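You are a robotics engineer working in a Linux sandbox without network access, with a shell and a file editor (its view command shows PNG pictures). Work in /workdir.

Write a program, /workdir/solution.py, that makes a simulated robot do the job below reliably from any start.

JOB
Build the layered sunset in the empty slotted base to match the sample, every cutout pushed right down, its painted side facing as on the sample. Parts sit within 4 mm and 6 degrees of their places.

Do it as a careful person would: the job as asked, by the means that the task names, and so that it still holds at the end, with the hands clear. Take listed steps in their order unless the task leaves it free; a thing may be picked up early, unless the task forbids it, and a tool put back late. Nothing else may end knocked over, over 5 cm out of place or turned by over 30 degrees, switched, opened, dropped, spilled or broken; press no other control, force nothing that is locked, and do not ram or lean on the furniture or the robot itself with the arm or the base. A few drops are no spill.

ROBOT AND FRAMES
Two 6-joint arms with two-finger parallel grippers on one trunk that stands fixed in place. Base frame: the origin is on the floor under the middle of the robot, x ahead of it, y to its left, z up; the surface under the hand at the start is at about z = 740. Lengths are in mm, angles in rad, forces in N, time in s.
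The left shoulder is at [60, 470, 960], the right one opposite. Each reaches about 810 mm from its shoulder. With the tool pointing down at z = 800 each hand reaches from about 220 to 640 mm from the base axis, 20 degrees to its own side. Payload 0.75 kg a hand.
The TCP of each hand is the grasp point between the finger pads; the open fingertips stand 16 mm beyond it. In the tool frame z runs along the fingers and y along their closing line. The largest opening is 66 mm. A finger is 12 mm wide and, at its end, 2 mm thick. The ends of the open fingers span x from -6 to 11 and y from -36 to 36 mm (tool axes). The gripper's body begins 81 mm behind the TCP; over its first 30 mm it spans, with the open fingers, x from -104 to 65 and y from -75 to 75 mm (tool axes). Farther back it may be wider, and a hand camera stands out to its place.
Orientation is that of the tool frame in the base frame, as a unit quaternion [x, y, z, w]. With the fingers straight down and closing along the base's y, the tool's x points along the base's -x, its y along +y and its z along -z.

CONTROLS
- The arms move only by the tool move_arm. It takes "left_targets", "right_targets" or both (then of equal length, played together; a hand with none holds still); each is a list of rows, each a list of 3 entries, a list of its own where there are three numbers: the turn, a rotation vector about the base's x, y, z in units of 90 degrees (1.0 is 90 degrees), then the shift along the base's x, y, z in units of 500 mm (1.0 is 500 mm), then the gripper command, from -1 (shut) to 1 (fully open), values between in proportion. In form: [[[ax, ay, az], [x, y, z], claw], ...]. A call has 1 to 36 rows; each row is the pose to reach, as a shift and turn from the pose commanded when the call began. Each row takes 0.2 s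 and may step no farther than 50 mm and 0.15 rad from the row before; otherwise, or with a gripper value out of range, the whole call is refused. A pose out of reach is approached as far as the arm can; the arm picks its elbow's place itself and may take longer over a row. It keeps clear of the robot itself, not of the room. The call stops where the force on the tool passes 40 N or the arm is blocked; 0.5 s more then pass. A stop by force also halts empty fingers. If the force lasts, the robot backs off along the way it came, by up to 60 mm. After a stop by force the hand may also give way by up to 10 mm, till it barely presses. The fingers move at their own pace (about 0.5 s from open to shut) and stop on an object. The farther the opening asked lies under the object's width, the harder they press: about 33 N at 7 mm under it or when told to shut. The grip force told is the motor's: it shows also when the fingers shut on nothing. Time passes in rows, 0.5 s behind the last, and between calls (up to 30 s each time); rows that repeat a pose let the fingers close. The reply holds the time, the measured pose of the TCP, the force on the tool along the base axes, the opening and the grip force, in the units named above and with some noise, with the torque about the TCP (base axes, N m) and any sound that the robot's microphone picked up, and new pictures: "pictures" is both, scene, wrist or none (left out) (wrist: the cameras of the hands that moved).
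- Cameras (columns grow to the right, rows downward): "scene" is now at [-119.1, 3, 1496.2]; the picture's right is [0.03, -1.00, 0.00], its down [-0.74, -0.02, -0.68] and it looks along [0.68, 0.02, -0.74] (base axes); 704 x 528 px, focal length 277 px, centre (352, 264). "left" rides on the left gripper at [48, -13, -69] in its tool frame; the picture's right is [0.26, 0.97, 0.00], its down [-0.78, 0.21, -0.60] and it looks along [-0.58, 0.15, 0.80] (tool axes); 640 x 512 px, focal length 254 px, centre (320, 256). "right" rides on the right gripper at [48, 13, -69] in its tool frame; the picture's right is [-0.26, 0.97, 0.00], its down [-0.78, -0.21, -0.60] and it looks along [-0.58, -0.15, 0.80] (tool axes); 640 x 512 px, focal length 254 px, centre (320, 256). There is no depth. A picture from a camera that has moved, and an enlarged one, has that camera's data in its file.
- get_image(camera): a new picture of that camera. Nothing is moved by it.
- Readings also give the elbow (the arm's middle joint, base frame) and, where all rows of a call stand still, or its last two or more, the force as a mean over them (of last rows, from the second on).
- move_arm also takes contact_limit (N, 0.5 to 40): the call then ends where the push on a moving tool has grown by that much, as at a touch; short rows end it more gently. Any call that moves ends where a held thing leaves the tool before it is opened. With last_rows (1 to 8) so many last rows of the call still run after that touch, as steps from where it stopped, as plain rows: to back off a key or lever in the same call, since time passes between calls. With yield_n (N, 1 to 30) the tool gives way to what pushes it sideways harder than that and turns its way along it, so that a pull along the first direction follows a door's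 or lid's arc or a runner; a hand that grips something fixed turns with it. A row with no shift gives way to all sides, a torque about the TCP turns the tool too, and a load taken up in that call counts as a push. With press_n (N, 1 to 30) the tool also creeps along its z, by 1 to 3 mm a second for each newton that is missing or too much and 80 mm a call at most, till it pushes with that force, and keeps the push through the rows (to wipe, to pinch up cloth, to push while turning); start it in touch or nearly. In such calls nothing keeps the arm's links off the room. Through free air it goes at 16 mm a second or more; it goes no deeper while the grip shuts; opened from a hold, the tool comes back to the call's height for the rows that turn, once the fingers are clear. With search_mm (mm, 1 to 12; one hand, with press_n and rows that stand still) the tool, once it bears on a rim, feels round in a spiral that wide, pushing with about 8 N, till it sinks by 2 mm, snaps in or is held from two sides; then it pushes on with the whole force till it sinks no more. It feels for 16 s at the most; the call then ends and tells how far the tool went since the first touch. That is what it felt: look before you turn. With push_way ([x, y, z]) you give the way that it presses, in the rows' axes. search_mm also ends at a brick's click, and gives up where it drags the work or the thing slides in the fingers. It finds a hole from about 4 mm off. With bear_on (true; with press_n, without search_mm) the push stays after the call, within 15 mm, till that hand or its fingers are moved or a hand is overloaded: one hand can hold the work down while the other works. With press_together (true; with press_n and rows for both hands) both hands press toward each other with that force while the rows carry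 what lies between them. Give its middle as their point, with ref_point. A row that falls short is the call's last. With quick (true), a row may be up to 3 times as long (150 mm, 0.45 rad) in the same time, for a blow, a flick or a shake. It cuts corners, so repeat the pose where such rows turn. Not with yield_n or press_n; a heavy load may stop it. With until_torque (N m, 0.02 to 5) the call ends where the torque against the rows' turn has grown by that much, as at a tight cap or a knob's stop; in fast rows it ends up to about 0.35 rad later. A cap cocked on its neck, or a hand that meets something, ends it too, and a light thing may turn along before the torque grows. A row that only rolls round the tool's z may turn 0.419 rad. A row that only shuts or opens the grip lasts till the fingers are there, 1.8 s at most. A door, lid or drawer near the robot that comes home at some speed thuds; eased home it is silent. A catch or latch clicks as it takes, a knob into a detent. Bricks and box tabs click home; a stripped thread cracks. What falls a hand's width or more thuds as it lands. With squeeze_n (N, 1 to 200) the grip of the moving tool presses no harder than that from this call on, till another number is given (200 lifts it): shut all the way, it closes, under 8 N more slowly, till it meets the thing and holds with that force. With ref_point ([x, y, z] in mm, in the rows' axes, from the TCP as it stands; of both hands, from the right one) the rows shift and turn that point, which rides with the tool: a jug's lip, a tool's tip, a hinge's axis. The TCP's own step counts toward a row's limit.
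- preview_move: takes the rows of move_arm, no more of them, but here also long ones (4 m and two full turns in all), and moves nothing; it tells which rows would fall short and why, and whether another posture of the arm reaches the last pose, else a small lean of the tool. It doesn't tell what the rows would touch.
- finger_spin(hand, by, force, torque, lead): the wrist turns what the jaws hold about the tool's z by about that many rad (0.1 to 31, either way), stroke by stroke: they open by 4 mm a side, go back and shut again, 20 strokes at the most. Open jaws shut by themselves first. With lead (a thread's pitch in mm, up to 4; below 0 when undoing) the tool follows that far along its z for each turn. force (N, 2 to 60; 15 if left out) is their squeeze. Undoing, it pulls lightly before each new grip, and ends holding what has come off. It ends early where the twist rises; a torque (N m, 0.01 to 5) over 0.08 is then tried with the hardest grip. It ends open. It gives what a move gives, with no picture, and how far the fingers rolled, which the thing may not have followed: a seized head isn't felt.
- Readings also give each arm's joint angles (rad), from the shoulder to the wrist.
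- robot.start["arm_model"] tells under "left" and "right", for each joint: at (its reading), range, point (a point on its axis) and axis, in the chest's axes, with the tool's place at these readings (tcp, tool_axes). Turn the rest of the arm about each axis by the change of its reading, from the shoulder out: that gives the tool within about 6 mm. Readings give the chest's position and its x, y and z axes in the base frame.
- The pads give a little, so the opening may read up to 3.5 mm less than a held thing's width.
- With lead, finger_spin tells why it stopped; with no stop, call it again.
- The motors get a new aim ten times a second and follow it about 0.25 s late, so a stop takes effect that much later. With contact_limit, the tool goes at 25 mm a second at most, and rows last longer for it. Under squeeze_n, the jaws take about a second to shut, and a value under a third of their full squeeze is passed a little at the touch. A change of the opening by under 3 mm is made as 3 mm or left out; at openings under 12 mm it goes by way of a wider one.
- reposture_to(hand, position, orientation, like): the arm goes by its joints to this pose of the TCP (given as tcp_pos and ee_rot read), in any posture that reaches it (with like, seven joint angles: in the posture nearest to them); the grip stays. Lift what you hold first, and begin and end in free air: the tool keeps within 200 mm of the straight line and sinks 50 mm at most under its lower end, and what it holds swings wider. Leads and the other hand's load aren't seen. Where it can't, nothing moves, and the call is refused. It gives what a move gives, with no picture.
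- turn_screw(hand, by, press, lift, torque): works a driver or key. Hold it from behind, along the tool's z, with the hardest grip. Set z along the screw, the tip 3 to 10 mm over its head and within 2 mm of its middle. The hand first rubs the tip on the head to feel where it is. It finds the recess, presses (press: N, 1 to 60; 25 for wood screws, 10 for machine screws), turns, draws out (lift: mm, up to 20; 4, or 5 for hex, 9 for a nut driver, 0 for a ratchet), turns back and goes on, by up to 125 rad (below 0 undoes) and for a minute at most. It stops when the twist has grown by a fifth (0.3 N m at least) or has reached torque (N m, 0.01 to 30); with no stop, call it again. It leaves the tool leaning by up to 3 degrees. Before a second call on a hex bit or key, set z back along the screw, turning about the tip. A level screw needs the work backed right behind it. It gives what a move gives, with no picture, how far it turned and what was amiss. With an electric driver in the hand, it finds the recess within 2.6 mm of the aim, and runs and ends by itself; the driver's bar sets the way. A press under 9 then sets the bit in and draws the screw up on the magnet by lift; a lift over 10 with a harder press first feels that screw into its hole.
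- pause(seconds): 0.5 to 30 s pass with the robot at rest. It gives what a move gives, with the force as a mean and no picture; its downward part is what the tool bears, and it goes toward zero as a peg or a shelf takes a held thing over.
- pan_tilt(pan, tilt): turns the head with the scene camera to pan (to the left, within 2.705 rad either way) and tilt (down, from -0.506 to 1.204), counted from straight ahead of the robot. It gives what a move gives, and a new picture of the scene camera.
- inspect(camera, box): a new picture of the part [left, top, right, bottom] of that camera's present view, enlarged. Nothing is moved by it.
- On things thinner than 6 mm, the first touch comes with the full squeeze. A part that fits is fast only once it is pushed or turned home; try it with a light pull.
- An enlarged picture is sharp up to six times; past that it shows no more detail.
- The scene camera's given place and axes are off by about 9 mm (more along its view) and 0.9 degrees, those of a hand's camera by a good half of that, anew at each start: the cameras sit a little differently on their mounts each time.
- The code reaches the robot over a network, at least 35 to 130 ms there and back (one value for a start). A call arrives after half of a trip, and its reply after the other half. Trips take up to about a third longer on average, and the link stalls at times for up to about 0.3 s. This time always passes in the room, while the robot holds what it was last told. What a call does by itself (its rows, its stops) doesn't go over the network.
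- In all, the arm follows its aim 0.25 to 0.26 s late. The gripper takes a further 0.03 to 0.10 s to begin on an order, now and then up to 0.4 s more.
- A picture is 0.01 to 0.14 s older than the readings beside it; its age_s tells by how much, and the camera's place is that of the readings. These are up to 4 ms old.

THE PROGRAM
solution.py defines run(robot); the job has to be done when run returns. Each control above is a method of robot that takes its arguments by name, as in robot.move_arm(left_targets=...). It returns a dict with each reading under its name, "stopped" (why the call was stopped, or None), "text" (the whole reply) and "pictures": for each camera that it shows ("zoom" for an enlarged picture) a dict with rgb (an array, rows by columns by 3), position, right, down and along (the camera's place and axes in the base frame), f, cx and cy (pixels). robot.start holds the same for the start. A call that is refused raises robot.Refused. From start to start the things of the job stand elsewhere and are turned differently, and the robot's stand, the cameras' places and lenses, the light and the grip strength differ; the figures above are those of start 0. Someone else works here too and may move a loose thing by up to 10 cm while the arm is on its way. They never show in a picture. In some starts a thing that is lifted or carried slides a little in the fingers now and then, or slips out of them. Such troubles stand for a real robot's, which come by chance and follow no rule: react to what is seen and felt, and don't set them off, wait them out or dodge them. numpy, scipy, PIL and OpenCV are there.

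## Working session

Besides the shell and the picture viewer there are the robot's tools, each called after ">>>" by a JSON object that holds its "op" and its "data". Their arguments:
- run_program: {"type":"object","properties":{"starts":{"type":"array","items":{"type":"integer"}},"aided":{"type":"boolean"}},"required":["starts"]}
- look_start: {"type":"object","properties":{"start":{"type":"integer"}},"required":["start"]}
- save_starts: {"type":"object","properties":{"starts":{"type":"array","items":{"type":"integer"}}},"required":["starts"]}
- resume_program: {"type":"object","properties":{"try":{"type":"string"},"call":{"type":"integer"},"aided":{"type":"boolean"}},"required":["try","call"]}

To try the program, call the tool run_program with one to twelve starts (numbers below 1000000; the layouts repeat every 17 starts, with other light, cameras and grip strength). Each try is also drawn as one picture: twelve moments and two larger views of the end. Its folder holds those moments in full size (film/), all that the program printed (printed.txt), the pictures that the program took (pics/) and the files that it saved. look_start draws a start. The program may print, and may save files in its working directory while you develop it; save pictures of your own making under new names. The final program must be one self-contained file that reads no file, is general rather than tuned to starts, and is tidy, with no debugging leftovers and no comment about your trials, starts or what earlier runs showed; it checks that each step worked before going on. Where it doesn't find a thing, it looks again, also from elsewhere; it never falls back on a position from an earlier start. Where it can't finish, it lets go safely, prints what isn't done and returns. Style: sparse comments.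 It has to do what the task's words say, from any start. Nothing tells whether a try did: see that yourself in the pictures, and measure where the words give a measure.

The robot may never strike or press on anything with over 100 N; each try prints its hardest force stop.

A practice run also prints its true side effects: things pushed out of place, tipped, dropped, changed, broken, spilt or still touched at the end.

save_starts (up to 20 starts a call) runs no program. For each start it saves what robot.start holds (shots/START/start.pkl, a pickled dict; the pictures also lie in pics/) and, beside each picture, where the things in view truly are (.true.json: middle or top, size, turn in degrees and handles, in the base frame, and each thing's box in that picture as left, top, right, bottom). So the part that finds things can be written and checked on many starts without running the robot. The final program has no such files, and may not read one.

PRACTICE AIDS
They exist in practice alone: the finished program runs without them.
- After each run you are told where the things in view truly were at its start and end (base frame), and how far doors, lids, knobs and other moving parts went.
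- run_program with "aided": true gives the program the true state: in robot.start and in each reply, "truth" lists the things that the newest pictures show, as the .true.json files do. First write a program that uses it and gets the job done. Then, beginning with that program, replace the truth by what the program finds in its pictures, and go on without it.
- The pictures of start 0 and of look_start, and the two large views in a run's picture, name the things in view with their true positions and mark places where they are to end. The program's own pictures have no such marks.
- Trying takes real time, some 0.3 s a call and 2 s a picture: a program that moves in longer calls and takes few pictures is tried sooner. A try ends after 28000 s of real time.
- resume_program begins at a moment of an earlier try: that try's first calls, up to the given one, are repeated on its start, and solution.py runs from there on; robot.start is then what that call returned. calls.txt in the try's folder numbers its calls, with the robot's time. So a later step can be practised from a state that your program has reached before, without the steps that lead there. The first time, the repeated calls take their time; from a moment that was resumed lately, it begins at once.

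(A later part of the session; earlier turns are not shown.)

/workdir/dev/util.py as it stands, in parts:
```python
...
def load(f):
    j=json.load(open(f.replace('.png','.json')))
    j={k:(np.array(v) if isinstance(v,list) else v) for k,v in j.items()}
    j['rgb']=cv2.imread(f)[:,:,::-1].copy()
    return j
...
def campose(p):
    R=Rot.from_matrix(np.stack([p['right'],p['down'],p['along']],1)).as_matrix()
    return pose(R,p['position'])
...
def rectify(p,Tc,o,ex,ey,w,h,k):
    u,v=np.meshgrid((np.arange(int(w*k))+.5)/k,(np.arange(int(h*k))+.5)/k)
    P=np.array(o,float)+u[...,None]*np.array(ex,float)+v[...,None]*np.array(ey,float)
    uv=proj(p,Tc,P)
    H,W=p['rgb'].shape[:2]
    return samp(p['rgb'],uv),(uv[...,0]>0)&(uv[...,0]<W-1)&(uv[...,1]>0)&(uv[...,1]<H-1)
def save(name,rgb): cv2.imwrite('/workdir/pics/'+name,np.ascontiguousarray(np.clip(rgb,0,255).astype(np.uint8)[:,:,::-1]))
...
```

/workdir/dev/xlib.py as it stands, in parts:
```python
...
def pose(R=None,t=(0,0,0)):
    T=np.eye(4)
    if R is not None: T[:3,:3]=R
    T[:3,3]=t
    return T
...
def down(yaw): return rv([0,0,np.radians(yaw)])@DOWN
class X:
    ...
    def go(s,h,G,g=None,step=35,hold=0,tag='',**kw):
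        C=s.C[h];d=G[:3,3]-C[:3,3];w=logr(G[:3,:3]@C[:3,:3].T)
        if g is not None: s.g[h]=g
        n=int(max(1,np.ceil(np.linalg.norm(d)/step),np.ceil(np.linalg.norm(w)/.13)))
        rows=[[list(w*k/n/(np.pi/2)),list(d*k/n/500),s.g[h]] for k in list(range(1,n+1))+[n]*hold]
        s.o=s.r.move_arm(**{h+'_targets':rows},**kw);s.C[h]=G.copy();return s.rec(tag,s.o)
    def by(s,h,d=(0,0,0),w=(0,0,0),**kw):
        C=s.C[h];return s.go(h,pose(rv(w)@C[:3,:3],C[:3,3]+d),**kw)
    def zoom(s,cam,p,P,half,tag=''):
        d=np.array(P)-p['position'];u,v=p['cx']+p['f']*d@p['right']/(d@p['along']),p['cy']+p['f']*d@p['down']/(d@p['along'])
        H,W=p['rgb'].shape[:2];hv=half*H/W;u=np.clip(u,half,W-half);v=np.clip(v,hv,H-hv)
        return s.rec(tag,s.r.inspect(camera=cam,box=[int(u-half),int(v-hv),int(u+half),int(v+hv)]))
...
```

View /workdir/pics/t.png

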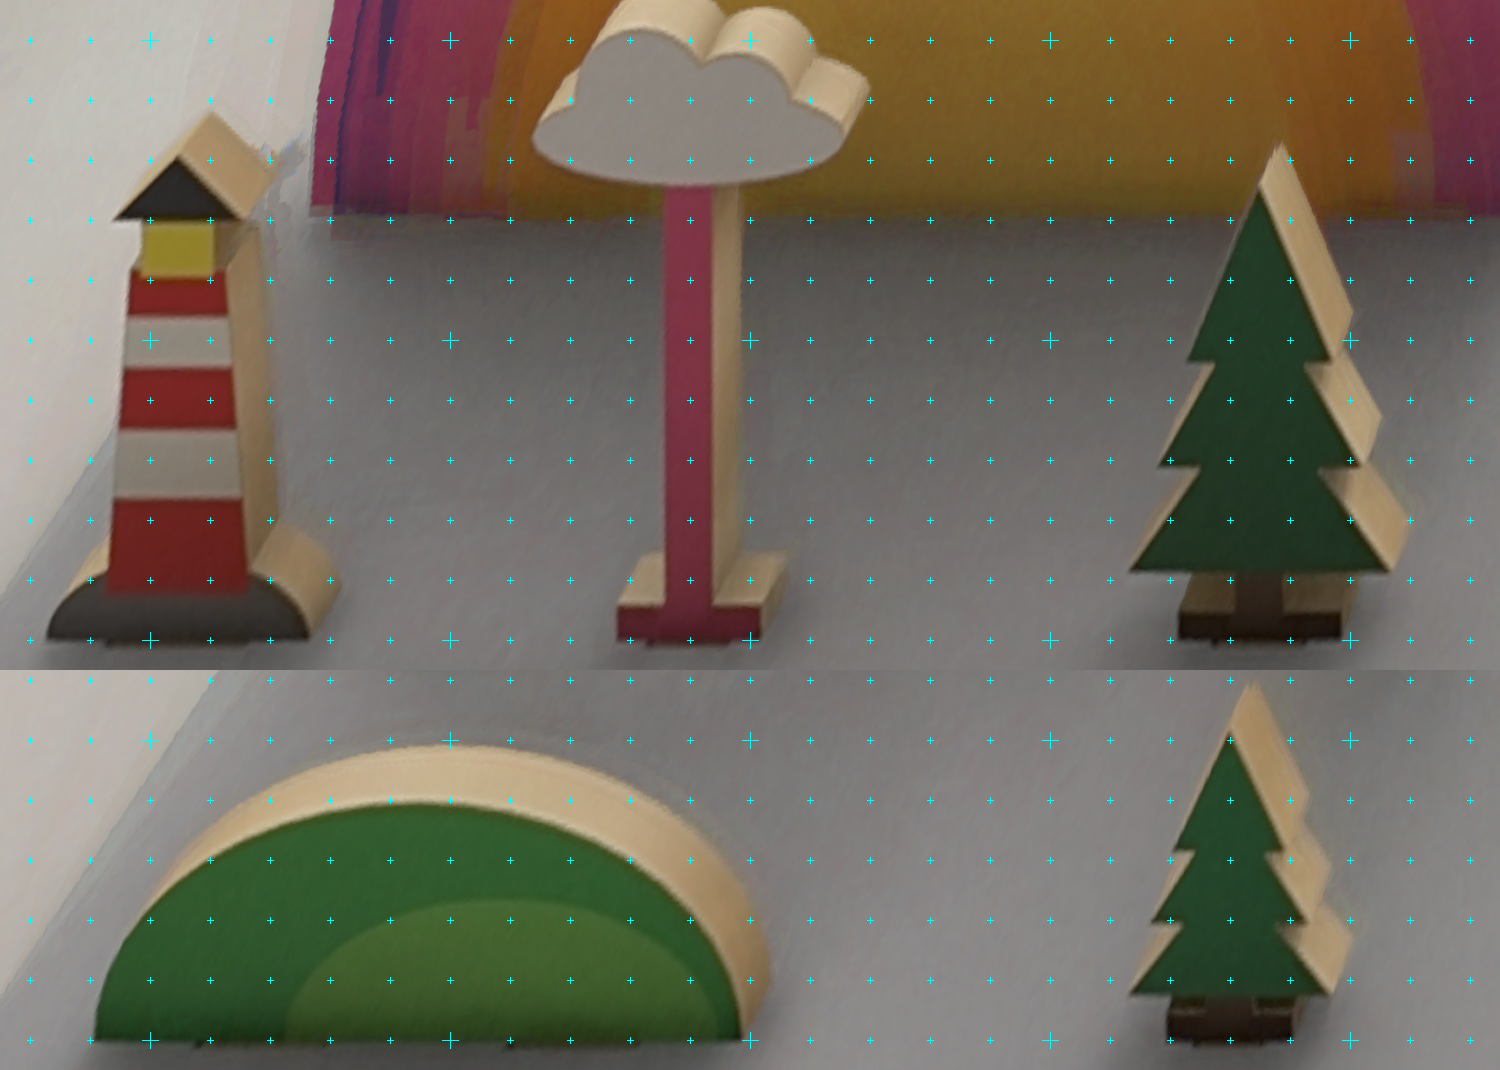

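View /workdir/pics/t2.png

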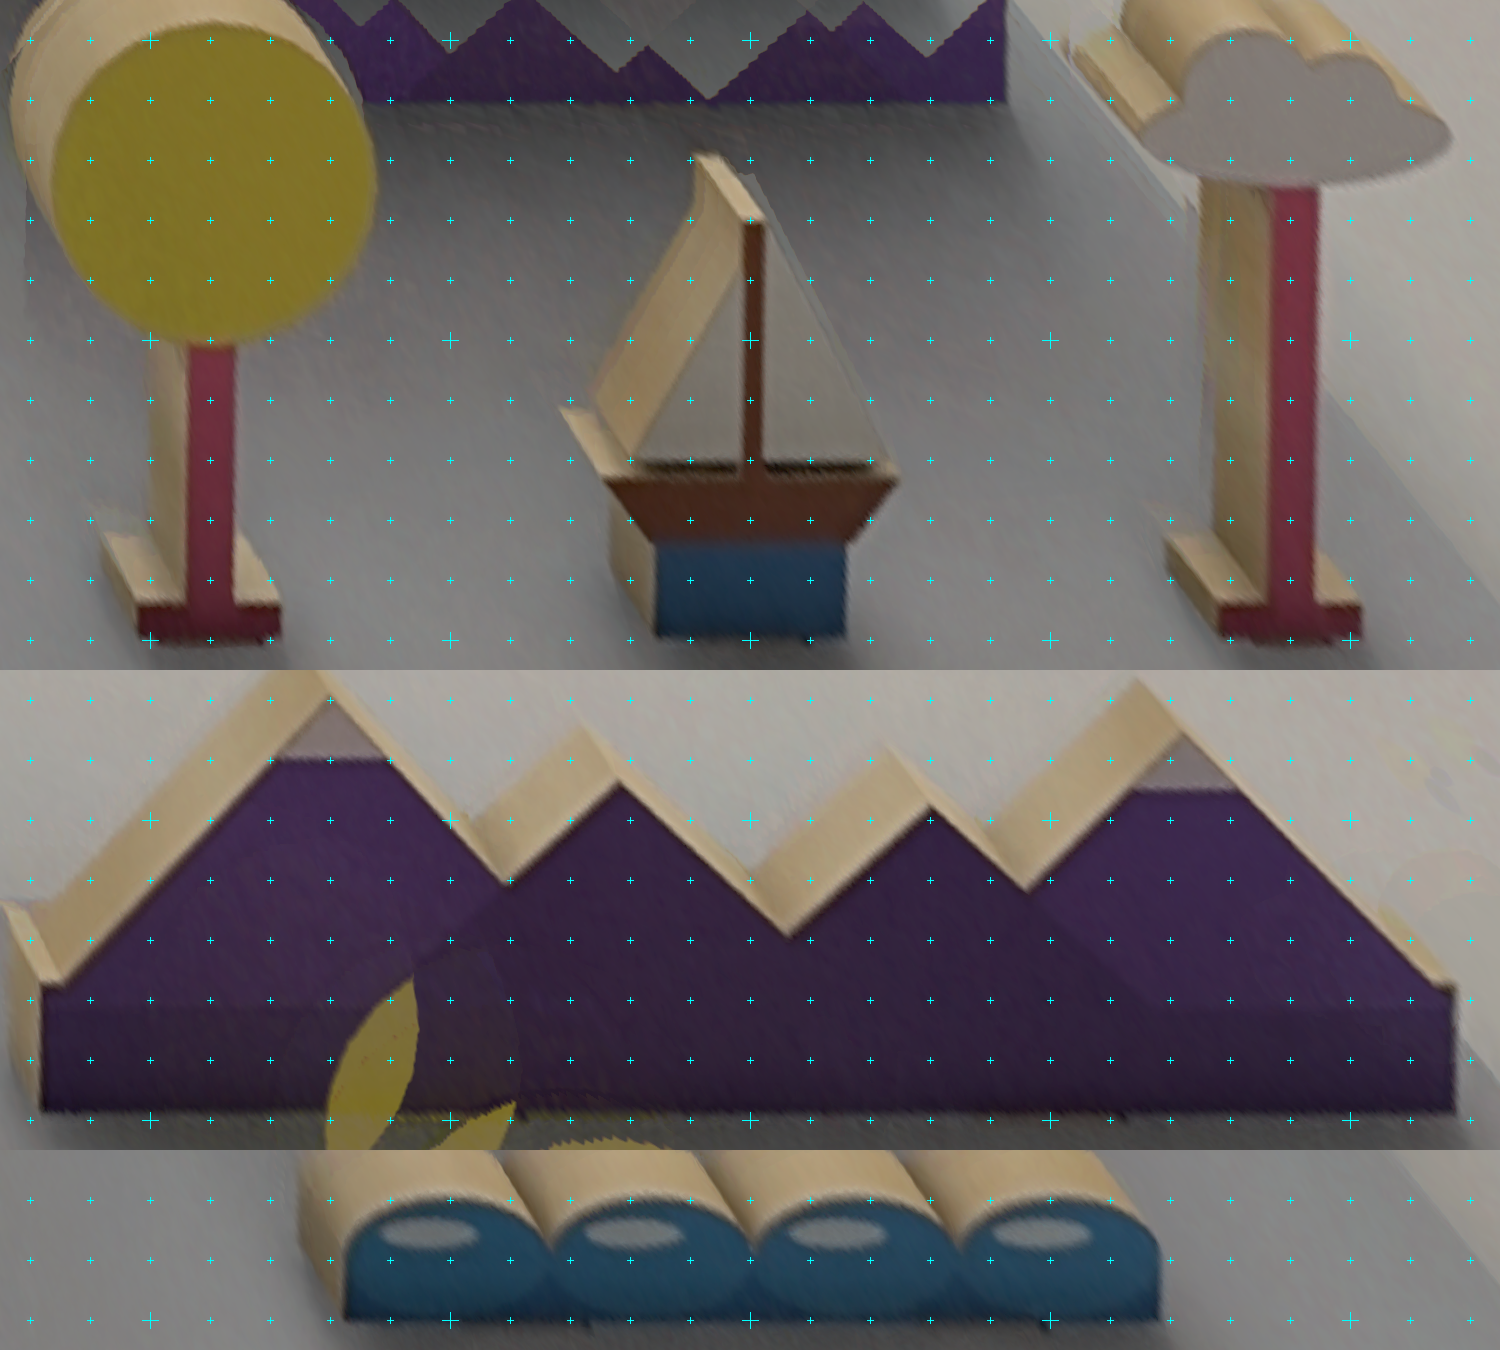

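View /workdir/pics/t3.png

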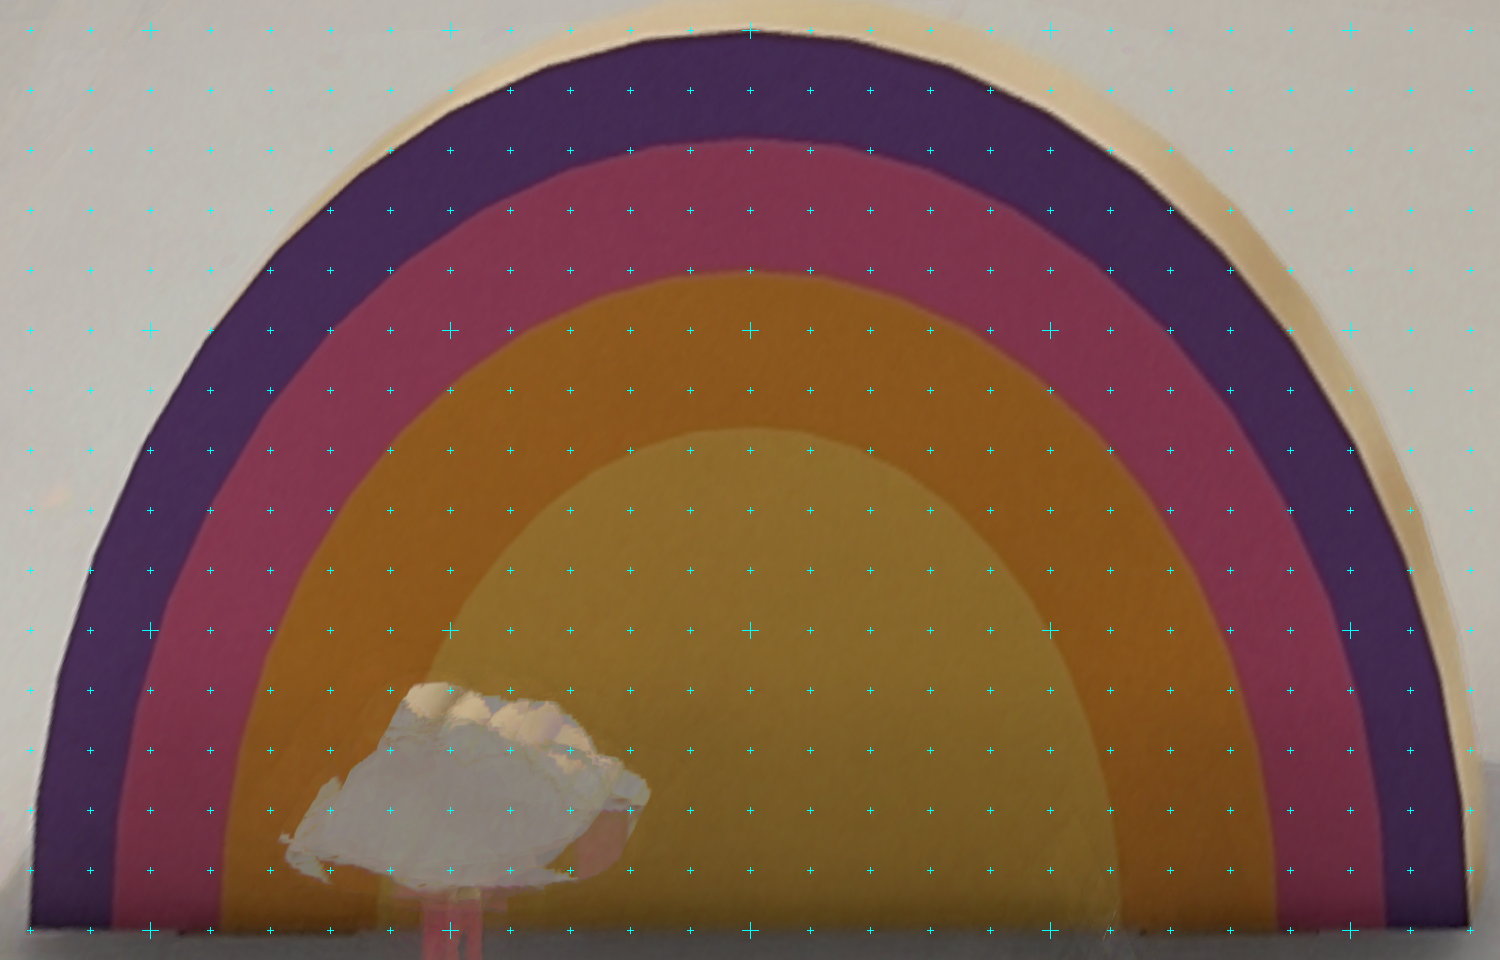

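```bash
cd /workdir/dev; cat > layouts.py <<'EOF'
import json,numpy as np
LAY={}
for s in range(17):
    d={}
    for c in ['scene','left','right']:
        for t in json.load(open(f'/workdir/shots/{s}/pics/000_{c}.true.json'))['things']:
            n=t['name'];v=(t['centre'][0],t['centre'][1],t['yaw'])
            if n=='slotted base': d['base']=v
            if n=='drying block' and v[1]>0: d['A']=v
            if n=='sailboat cutout': d['B']=v
            if n.startswith('glued'): d['S']=v
    LAY[s]=d
LAY[0]['S']=(743,52,-78);LAY[1]['S']=(710,12,-80)
EOF
cat > m7.py <<'EOF'
from layouts import *
import cv2
PL=dict(tall=(-98,-56,55,'A'),short=(-46,-56,35,'A'),wave=(52,-56,18,'B'),hill=(-66,-28,30,'A'),boat=(26,-28,45,'B'),light=(92,-28,60,'A'),mount=(0,0,35,'B'),cl=(-68,28,95,'A'),sun=(0,28,90,'B'),cr=(68,28,95,'B'),sky=(0,56,140,'A'))
sh={'A':np.array([60,470,960.]),'B':np.array([60,-470,960.])}
im=np.full((3*330,6*260,3),255,np.uint8)
for s,d in LAY.items():
    x,y,a=d['base'];a=np.radians(a);ex=np.array([np.cos(a),np.sin(a),0]);ey=np.array([-ex[1],ex[0],0]);row=[]
    for n,(u,v,z,b) in PL.items():
        P=np.array([x,y,764+z])+u*ex+v*ey;r=[]
        for h in (b,'AB'.replace(b,'')):
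            ts=[t for t in range(0,61,5) if min(np.linalg.norm(P+200*(np.cos(np.radians(t))*np.array([0,0,1])+g*np.sin(np.radians(t))*ex)-sh[h]) for g in(-1,1))<595]
            r.append('%2d'%ts[0] if ts else '--')
        row.append('/'.join(r))
    print('%2d'%s,'  '.join(row))
    o=np.array([130+260*(s%6)*1,300+330*(s//6)]);f=lambda p:(o+np.array([-p[1]*.2,-p[0]*.2])*1).astype(int)
    for k,(w,h,c) in dict(base=(260,146,(0,0,200)),A=(260,150,(90,90,90)),B=(260,150,(90,90,90)),S=(280,160,(0,0,0))).items():
        if k in d:
            x,y,a=d[k];a=np.radians(a);R=np.array([[np.cos(a),-np.sin(a)],[np.sin(a),np.cos(a)]])
            q=[f(R@[i*w/2,j*h/2]+[x,y]) for i,j in((-1,-1),(1,-1),(1,1),(-1,1))];cv2.polylines(im,[np.array(q,np.int32)],True,c);cv2.line(im,tuple(map(int,q[2])),tuple(map(int,q[3])),c,3)
    for h in sh.values(): cv2.ellipse(im,tuple(map(int,f(h))),(118,118),0,*((270,360) if h[1]>0 else (180,270)),(0,160,0))
    cv2.putText(im,str(s),tuple(map(int,o)),0,.6,(0,0,0))
cv2.imwrite('../pics/t.png',im[100:])
print('   '+'  '.join('%-5s'%n for n in PL))
EOF
python3 m7.py
cat > e3.py <<'EOF'
def run(robot):
    x=X(robot)
    x.go('right',pose(down(0),[250,-400,1050]))
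    x.go('left',pose(down(0),[450,200,1000]),g=-1)
    x.go('left',pose(down(0),[515,130,900]))
    x.go('left',pose(down(0),[515,130,772]))
    for i in range(8):
        o=x.by('left',(-20,0,0),step=5);print(o['left_tcp_pos'],o['left_force'],o['stopped'])
    x.by('left',(0,0,200))
    x.go('left',pose(down(0),[250,400,1050]))
    p=robot.pan_tilt(pan=0,tilt=1.0)['pictures']['scene']
    x.zoom('scene',p,[350,0,740],200)
EOF
cat xlib.py e3.py > ../solution.py
```

```text
 0 15/ 0  30/ 0   0/--  15/ 0   0/45  --/ 0   0/25   0/ 0   0/20  20/40  20/25
 1  0/50   0/30   0/ 0   0/45  15/ 0   0/ 0  25/ 0   0/60  35/ 0  15/ 5   0/40
 2  0/--   0/--  --/15   0/--  --/ 5  25/--  --/ 0   0/--  --/ 0  --/15   0/--
 3 10/15   0/ 0   0/ 0  20/ 0   0/ 0   0/ 0   0/35  --/ 0   0/--   0/--  --/ 0
 4  0/--   0/55  20/ 0   0/30   5/ 0   0/ 0   0/ 0   0/10   0/ 0   0/ 0   0/ 0
 5 25/--  10/--  --/ 0  20/--  60/ 0   0/30  50/15  45/--  40/25  20/ 5  45/35
 6  0/ 0   0/10  40/15   0/25  55/ 0  20/--  --/ 0   0/--  --/ 0  --/ 5   0/--
 7  0/40   0/20   0/ 0   0/25   0/ 0   0/ 0   5/ 0   0/30  10/ 0   0/10  35/10
 8 --/30  --/50  --/45  --/25  60/40  20/--  30/35  50/ 5  25/30  45/10  25/20
 9 --/ 0  --/ 0  15/--  --/ 0  10/--  --/30   5/--   0/ 0  10/ 0  30/15   0/15
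10  0/ 0   0/ 0   0/25   0/ 0   0/15  35/ 0  --/ 5   0/--  --/ 5  --/25   5/--
11 15/ 0   0/10  40/ 0   0/ 0  25/ 0   0/45  10/ 0   0/ 0  10/ 0  30/ 0   0/ 5
12  0/60   0/35   5/ 0   0/30   5/ 0   0/ 0   0/ 0   0/15   0/ 0   0/ 0   0/ 0
13  0/--   0/--  --/ 0   0/--  --/ 0   0/--  --/ 0   0/--  --/ 0  --/ 0   0/50
14 30/--  15/--  --/ 0  30/--  45/ 0   0/25  35/15  50/45  25/25   5/10  40/15
15  0/--   0/--  --/ 0   0/--  --/ 0   5/--  --/ 0   0/--  --/ 0  --/ 0   0/--
16  0/20   0/ 5   0/ 0   0/ 5   0/ 0   0/ 0   0/ 0  --/ 0   0/--   0/--  --/ 0
   tall   short  wave   hill   boat   light  mount  cl     sun    cr     sky  
```

View /workdir/pics/t.png

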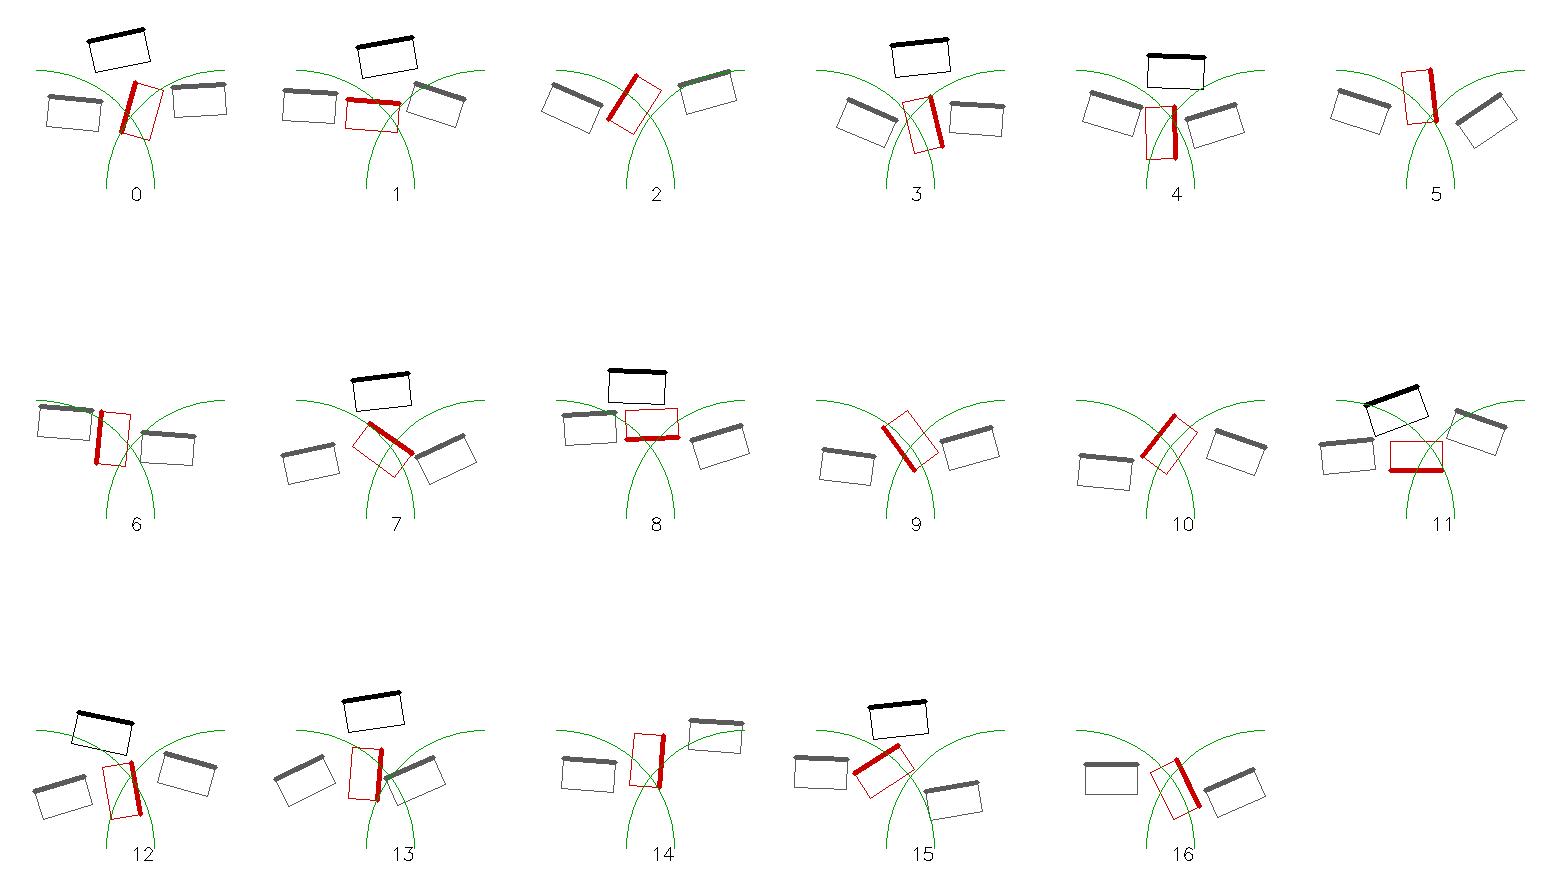

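>>> {"op": "run_program", "data": {"starts": [1], "aided": true}}

```text
start 1: the program ran to its end; ended at 25 s after 16 calls; force stops 0; side effects: none; picture: runs/008_start1/film.png
truly, at the start (base frame, mm): slotted base middle [420.0, 88.0, 752.0], turned -95.0 degrees; sky panel middle [520.0, 398.0, 828.0], turned -94.0 degrees; lighthouse cutout middle [471.0, 496.0, 793.0], turned -94.0 degrees; cloud cutout middle [465.0, 411.0, 804.0], turned -94.0 degrees; tall pine cutout middle [459.0, 317.0, 791.0], turned -94.0 degrees; hill cutout middle [414.0, 460.0, 773.0], turned -94.0 degrees; short pine cutout middle [405.0, 325.0, 779.0], turned -94.0 degrees; mountain cutout middle [526.0, -243.0, 788.0], turned -108.0 degrees; sun cutout middle [501.0, -141.0, 804.0], turned -108.0 degrees; sailboat cutout middle [473.0, -227.0, 788.0], turned -108.0 degrees; cloud cutout middle [446.0, -312.0, 804.0], turned -108.0 degrees; wave cutout middle [421.0, -210.0, 763.0], turned -108.0 degrees; drying block middle [465.0, 401.0, 750.0], turned -94.0 degrees; drying block middle [473.0, -227.0, 750.0], turned -108.0 degrees
truly, at the end (base frame, mm): slotted base middle [292.0, 72.0, 752.0], turned -74.0 degrees; sky panel middle [520.0, 398.0, 828.0], turned -94.0 degrees; lighthouse cutout middle [471.0, 496.0, 793.0], turned -94.0 degrees; cloud cutout middle [465.0, 411.0, 804.0], turned -94.0 degrees; tall pine cutout middle [459.0, 317.0, 791.0], turned -94.0 degrees; hill cutout middle [414.0, 460.0, 773.0], turned -94.0 degrees; short pine cutout middle [405.0, 325.0, 779.0], turned -94.0 degrees; mountain cutout middle [526.0, -243.0, 788.0], turned -108.0 degrees; sun cutout middle [501.0, -141.0, 804.0], turned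 -108.0 degrees; sailboat cutout middle [473.0, -227.0, 788.0], turned -108.0 degrees; cloud cutout middle [446.0, -312.0, 804.0], turned -108.0 degrees; wave cutout middle [421.0, -210.0, 763.0], turned -108.0 degrees; drying block middle [465.0, 401.0, 750.0], turned -94.0 degrees; drying block middle [473.0, -227.0, 750.0], turned -108.0 degrees
[502.6, 142.4, 767.7] [11.7, -5.4, 1.4] None
[487.0, 145.7, 767.2] [10.9, -2.5, 1.9] None
[467.3, 146.3, 767.3] [9.8, -2.4, 0.5] None
[448.5, 145.2, 767.6] [8.8, -1.1, 2.2] None
[426.8, 144.4, 768.1] [8.4, -1.5, 0.6] None
[407.3, 144.6, 768.8] [9.2, -0.5, 2.4] None
[388.0, 143.1, 769.2] [8.8, -0.7, 2.4] None
[367.7, 142.6, 770.1] [7.8, -0.7, 1.7] None
```

```bash
cd /workdir/dev; cat > m8.py <<'EOF'
from util import *
ims=[]
for s in (0,5,8,13,14,16):
    d=glob.glob('../runs/00[45]_start%d'%s)[0];p=load(d+'/pics/002_scene.png')
    im,v=rectify(p,np.linalg.inv(campose(p)),(1000,800,740),(0,-1,0),(-1,0,0),1600,1100,.33)
    for x in range(0,1000,100): cv2.line(im,(0,int((1000-x)*.33)),(12,int((1000-x)*.33)),(255,255,0))
    cv2.line(im,(0,int(800*.33)),(600,int(800*.33)),(0,255,255))
    col=im[:,240:290].astype(float).mean((1,2));g=np.diff(col[250:330]);print(s,1000-(250+np.argmin(g)+1)/.33)
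    ims.append(im)
save('t.png',np.vstack([np.hstack(ims[:3]),np.hstack(ims[3:])]))
EOF
python3 m8.py
```

```text
0 196.969696969697
5 196.969696969697
8 196.969696969697
13 196.969696969697
14 196.969696969697
16 196.969696969697
```

View /workdir/pics/t.png

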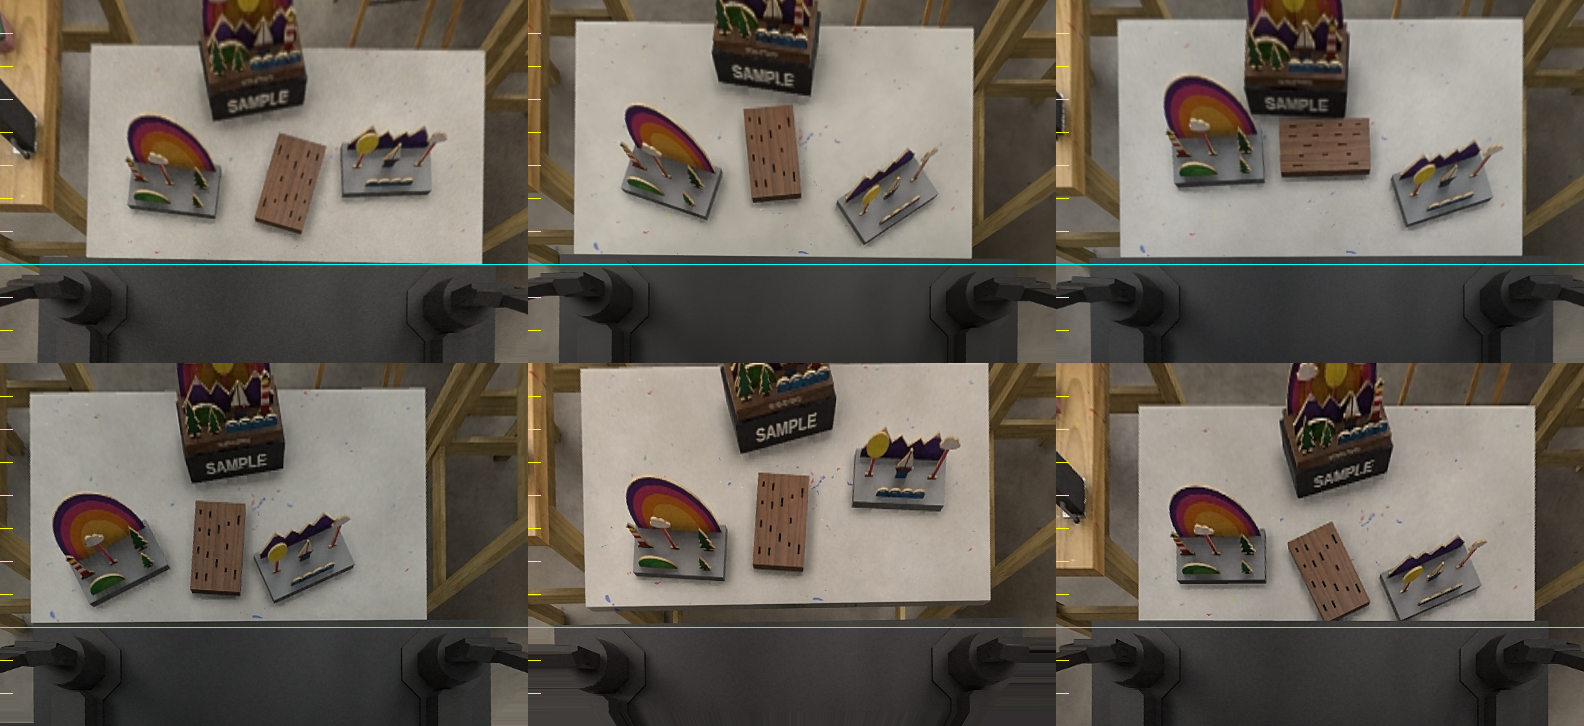

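```bash
cd /workdir; ls; ls dev runs | head -100; cat dev/util.py; cat dev/xlib.py; cat dev/layouts.py
```

```text
dev
pics
runs
shots
solution.py
start0
dev:
basetop.npy
e1.py
e2.py
e3.py
layouts.py
m1.py
m2.py
m3.py
m4.py
m5.py
m6.py
m7.py
m8.py
util.py
views.pkl
xlib.py

runs:
002_start1
003_start3
004_start0
004_start1
004_start10
004_start11
004_start2
004_start3
004_start4
004_start5
004_start6
004_start7
004_start8
004_start9
005_start1000
005_start12
005_start13
005_start14
005_start15
005_start16
005_start17
005_start18
005_start34
005_start54321
006_start1
007_start1
007_start35
008_start1
import json, glob, cv2, numpy as np, ast, os
from scipy.spatial.transform import Rotation as Rot
def load(f):
    j=json.load(open(f.replace('.png','.json')))
    j={k:(np.array(v) if isinstance(v,list) else v) for k,v in j.items()}
    j['rgb']=cv2.imread(f)[:,:,::-1].copy()
    return j
def pose(R=None,t=(0,0,0)):
    T=np.eye(4)
    if R is not None: T[:3,:3]=R
    T[:3,3]=t
    return T
def rz(a): return Rot.from_rotvec([0,0,a]).as_matrix()
def campose(p):
    R=Rot.from_matrix(np.stack([p['right'],p['down'],p['along']],1)).as_matrix()
    return pose(R,p['position'])
def ap(T,P): return np.asarray(P,float)@T[:3,:3].T+T[:3,3]
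def proj(p,Tc,P):
    X=ap(Tc,P); return X[...,:2]/X[...,2:]*p['f']+np.array([p['cx'],p['cy']])-0.5
def samp(img,uv):
    return cv2.remap(img,uv[...,0].astype(np.float32),uv[...,1].astype(np.float32),cv2.INTER_LINEAR,borderMode=cv2.BORDER_REPLICATE)
def segs2pts(segs,step):
    P=[];D=[]
    for a,b in segs:
        a=np.array(a,float);b=np.array(b,float);L=np.linalg.norm(b-a);n=max(1,int(L/step))
        for s in (np.arange(n)+.5)/n: P.append(a+(b-a)*s);D.append((b-a)/L)
    return np.array(P),np.array(D)
def fit(p,Tc,P,D,ranges=(25,15,8,4,3,3)):
    img=cv2.GaussianBlur(np.sqrt(p['rgb'].astype(np.float32)),(0,0),1.0)
    H,W=img.shape[:2]
    for L in ranges:
        uv=proj(p,Tc,P);t=proj(p,Tc,P+D*.1)-uv;t/=np.linalg.norm(t,axis=1)[:,None];n=np.c_[-t[:,1],t[:,0]]
        s=np.arange(-L-1,L+1.01,.5)
        pr=sum(samp(img,uv[:,None]+n[:,None]*s[None,:,None]+t[:,None]*k) for k in(-2,0,2))/3
        g=np.linalg.norm(pr[:,2:]-pr[:,:-2],axis=2);s=s[1:-1]
        k=np.argmax(g[:,1:-1],1)+1;i=np.arange(len(P))
        a,b,c=g[i,k-1],g[i,k],g[i,k+1];off=s[k]+.5*np.clip(.5*(a-c)/np.minimum(a-2*b+c,-1e-6),-1,1)
        ok=(uv[:,0]>3)&(uv[:,0]<W-3)&(uv[:,1]>3)&(uv[:,1]<H-3)&(b>.1)
        tg=uv+n*off[:,None]
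        for it in range(8):
            r=((proj(p,Tc,P)-tg)*n).sum(1);J=[]
            for j in range(6):
                e=np.zeros(6);e[j]=1e-4
                J.append((((proj(p,Tc@pose(Rot.from_rotvec(e[:3]/100).as_matrix(),e[3:]),P)-tg)*n).sum(1)-r)/1e-4)
            J=np.array(J).T;w=ok/(1+(r/max(L/5,.5))**2)**2
            e=-np.linalg.solve(J.T@(J*w[:,None])+np.eye(6)*1e-1,J.T@(w*r))
            Tc=Tc@pose(Rot.from_rotvec(e[:3]/100).as_matrix(),e[3:])
    return Tc,r,ok
def rectify(p,Tc,o,ex,ey,w,h,k):
    u,v=np.meshgrid((np.arange(int(w*k))+.5)/k,(np.arange(int(h*k))+.5)/k)
    P=np.array(o,float)+u[...,None]*np.array(ex,float)+v[...,None]*np.array(ey,float)
    uv=proj(p,Tc,P)
    H,W=p['rgb'].shape[:2]
    return samp(p['rgb'],uv),(uv[...,0]>0)&(uv[...,0]<W-1)&(uv[...,1]>0)&(uv[...,1]<H-1)
def save(name,rgb): cv2.imwrite('/workdir/pics/'+name,np.ascontiguousarray(np.clip(rgb,0,255).astype(np.uint8)[:,:,::-1]))
SLOTS=[(-98,-56,14),(-46,-56,10),(14,-56,20),(90,-56,20),(-92,-28,20),(-40,-28,20),(26,-28,18),(92,-28,22),(-50,0,24),(50,0,24),(-68,28,12),(0,28,16),(68,28,12),(-80,56,28),(80,56,28)]
def rect(x,y,a,b,z=0):
    c=[(x-a/2,y-b/2,z),(x+a/2,y-b/2,z),(x+a/2,y+b/2,z),(x-a/2,y+b/2,z)]
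    return [(c[i],c[(i+1)%4]) for i in range(4)]
def logr(R): return Rot.from_matrix(R).as_rotvec()
def tool(o,h): return pose(Rot.from_quat(o[h+'_ee_rot']).as_matrix(),o[h+'_tcp_pos'])
np.set_printoptions(suppress=True,linewidth=200,precision=2)
import numpy as np, pickle, cv2
from scipy.spatial.transform import Rotation as Rot
def pose(R=None,t=(0,0,0)):
    T=np.eye(4)
    if R is not None: T[:3,:3]=R
    T[:3,3]=t
    return T
def rv(v): return Rot.from_rotvec(v).as_matrix()
def logr(R): return Rot.from_matrix(R).as_rotvec()
DOWN=np.diag([-1.,1,-1])
def down(yaw): return rv([0,0,np.radians(yaw)])@DOWN
class X:
    def __init__(s,robot):
        s.r=robot;s.o=robot.start;s.C={h:s.T(h) for h in('left','right')};s.g={'left':1,'right':1};s.log=[]
    def T(s,h): return pose(Rot.from_quat(s.o[h+'_ee_rot']).as_matrix(),s.o[h+'_tcp_pos'])
    def rec(s,tag,o):
        s.log.append((tag,{k:v for k,v in o.items() if k not in('text',)},{h:c.copy() for h,c in s.C.items()}));return o
    def go(s,h,G,g=None,step=35,hold=0,tag='',**kw):
        C=s.C[h];d=G[:3,3]-C[:3,3];w=logr(G[:3,:3]@C[:3,:3].T)
        if g is not None: s.g[h]=g
        n=int(max(1,np.ceil(np.linalg.norm(d)/step),np.ceil(np.linalg.norm(w)/.13)))
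        rows=[[list(w*k/n/(np.pi/2)),list(d*k/n/500),s.g[h]] for k in list(range(1,n+1))+[n]*hold]
        s.o=s.r.move_arm(**{h+'_targets':rows},**kw);s.C[h]=G.copy();return s.rec(tag,s.o)
    def by(s,h,d=(0,0,0),w=(0,0,0),**kw):
        C=s.C[h];return s.go(h,pose(rv(w)@C[:3,:3],C[:3,3]+d),**kw)
    def zoom(s,cam,p,P,half,tag=''):
        d=np.array(P)-p['position'];u,v=p['cx']+p['f']*d@p['right']/(d@p['along']),p['cy']+p['f']*d@p['down']/(d@p['along'])
        H,W=p['rgb'].shape[:2];hv=half*H/W;u=np.clip(u,half,W-half);v=np.clip(v,hv,H-hv)
        return s.rec(tag,s.r.inspect(camera=cam,box=[int(u-half),int(v-hv),int(u+half),int(v+hv)]))
    def dump(s): pickle.dump(s.log,open('log.pkl','wb'))
class Kin:
    def __init__(s,start,h):
        m=start['arm_model'][h];s.j=[0,1,3,4,5,6]
        A=np.array(start['chest axes']).T;c=np.array(start['chest position'])
        s.q0=np.array(m['at'])[s.j];s.p=np.array(m['point'])[s.j]@A.T+c;s.a=np.array(m['axis'])[s.j]@A.T;s.a/=np.linalg.norm(s.a,axis=1)[:,None]
        s.T0=pose(Rot.from_matrix(A@np.array(m['tool_axes']).T).as_matrix(),A@m['tcp']+c)
    def fk(s,q,jac=False):
        T=np.eye(4);ax=[];pt=[]
        for i in range(6):
            ax.append(T[:3,:3]@s.a[i]);pt.append(T[:3,:3]@s.p[i]+T[:3,3])
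            R=rv(s.a[i]*(q[i]-s.q0[i]));T=T@pose(R,s.p[i]-R@s.p[i])
        T=T@s.T0
        if not jac: return T
        ax=np.array(ax);return T,np.r_[np.cross(ax,T[:3,3]-np.array(pt)).T,ax.T]
    def ik(s,G,q):
        q=np.array(q,float)
        for i in range(30):
            T,J=s.fk(q,True);e=np.r_[G[:3,3]-T[:3,3],logr(G[:3,:3]@T[:3,:3].T)]
            d=np.linalg.solve(J,e);q+=d*min(1,.3/max(abs(d).max(),1e-9))
            if abs(d).max()<1e-7: break
        return q
import json,numpy as np
LAY={}
for s in range(17):
    d={}
    for c in ['scene','left','right']:
        for t in json.load(open(f'/workdir/shots/{s}/pics/000_{c}.true.json'))['things']:
            n=t['name'];v=(t['centre'][0],t['centre'][1],t['yaw'])
            if n=='slotted base': d['base']=v
            if n=='drying block' and v[1]>0: d['A']=v
            if n=='sailboat cutout': d['B']=v
            if n.startswith('glued'): d['S']=v
    LAY[s]=d
LAY[0]['S']=(743,52,-78);LAY[1]['S']=(710,12,-80)
```

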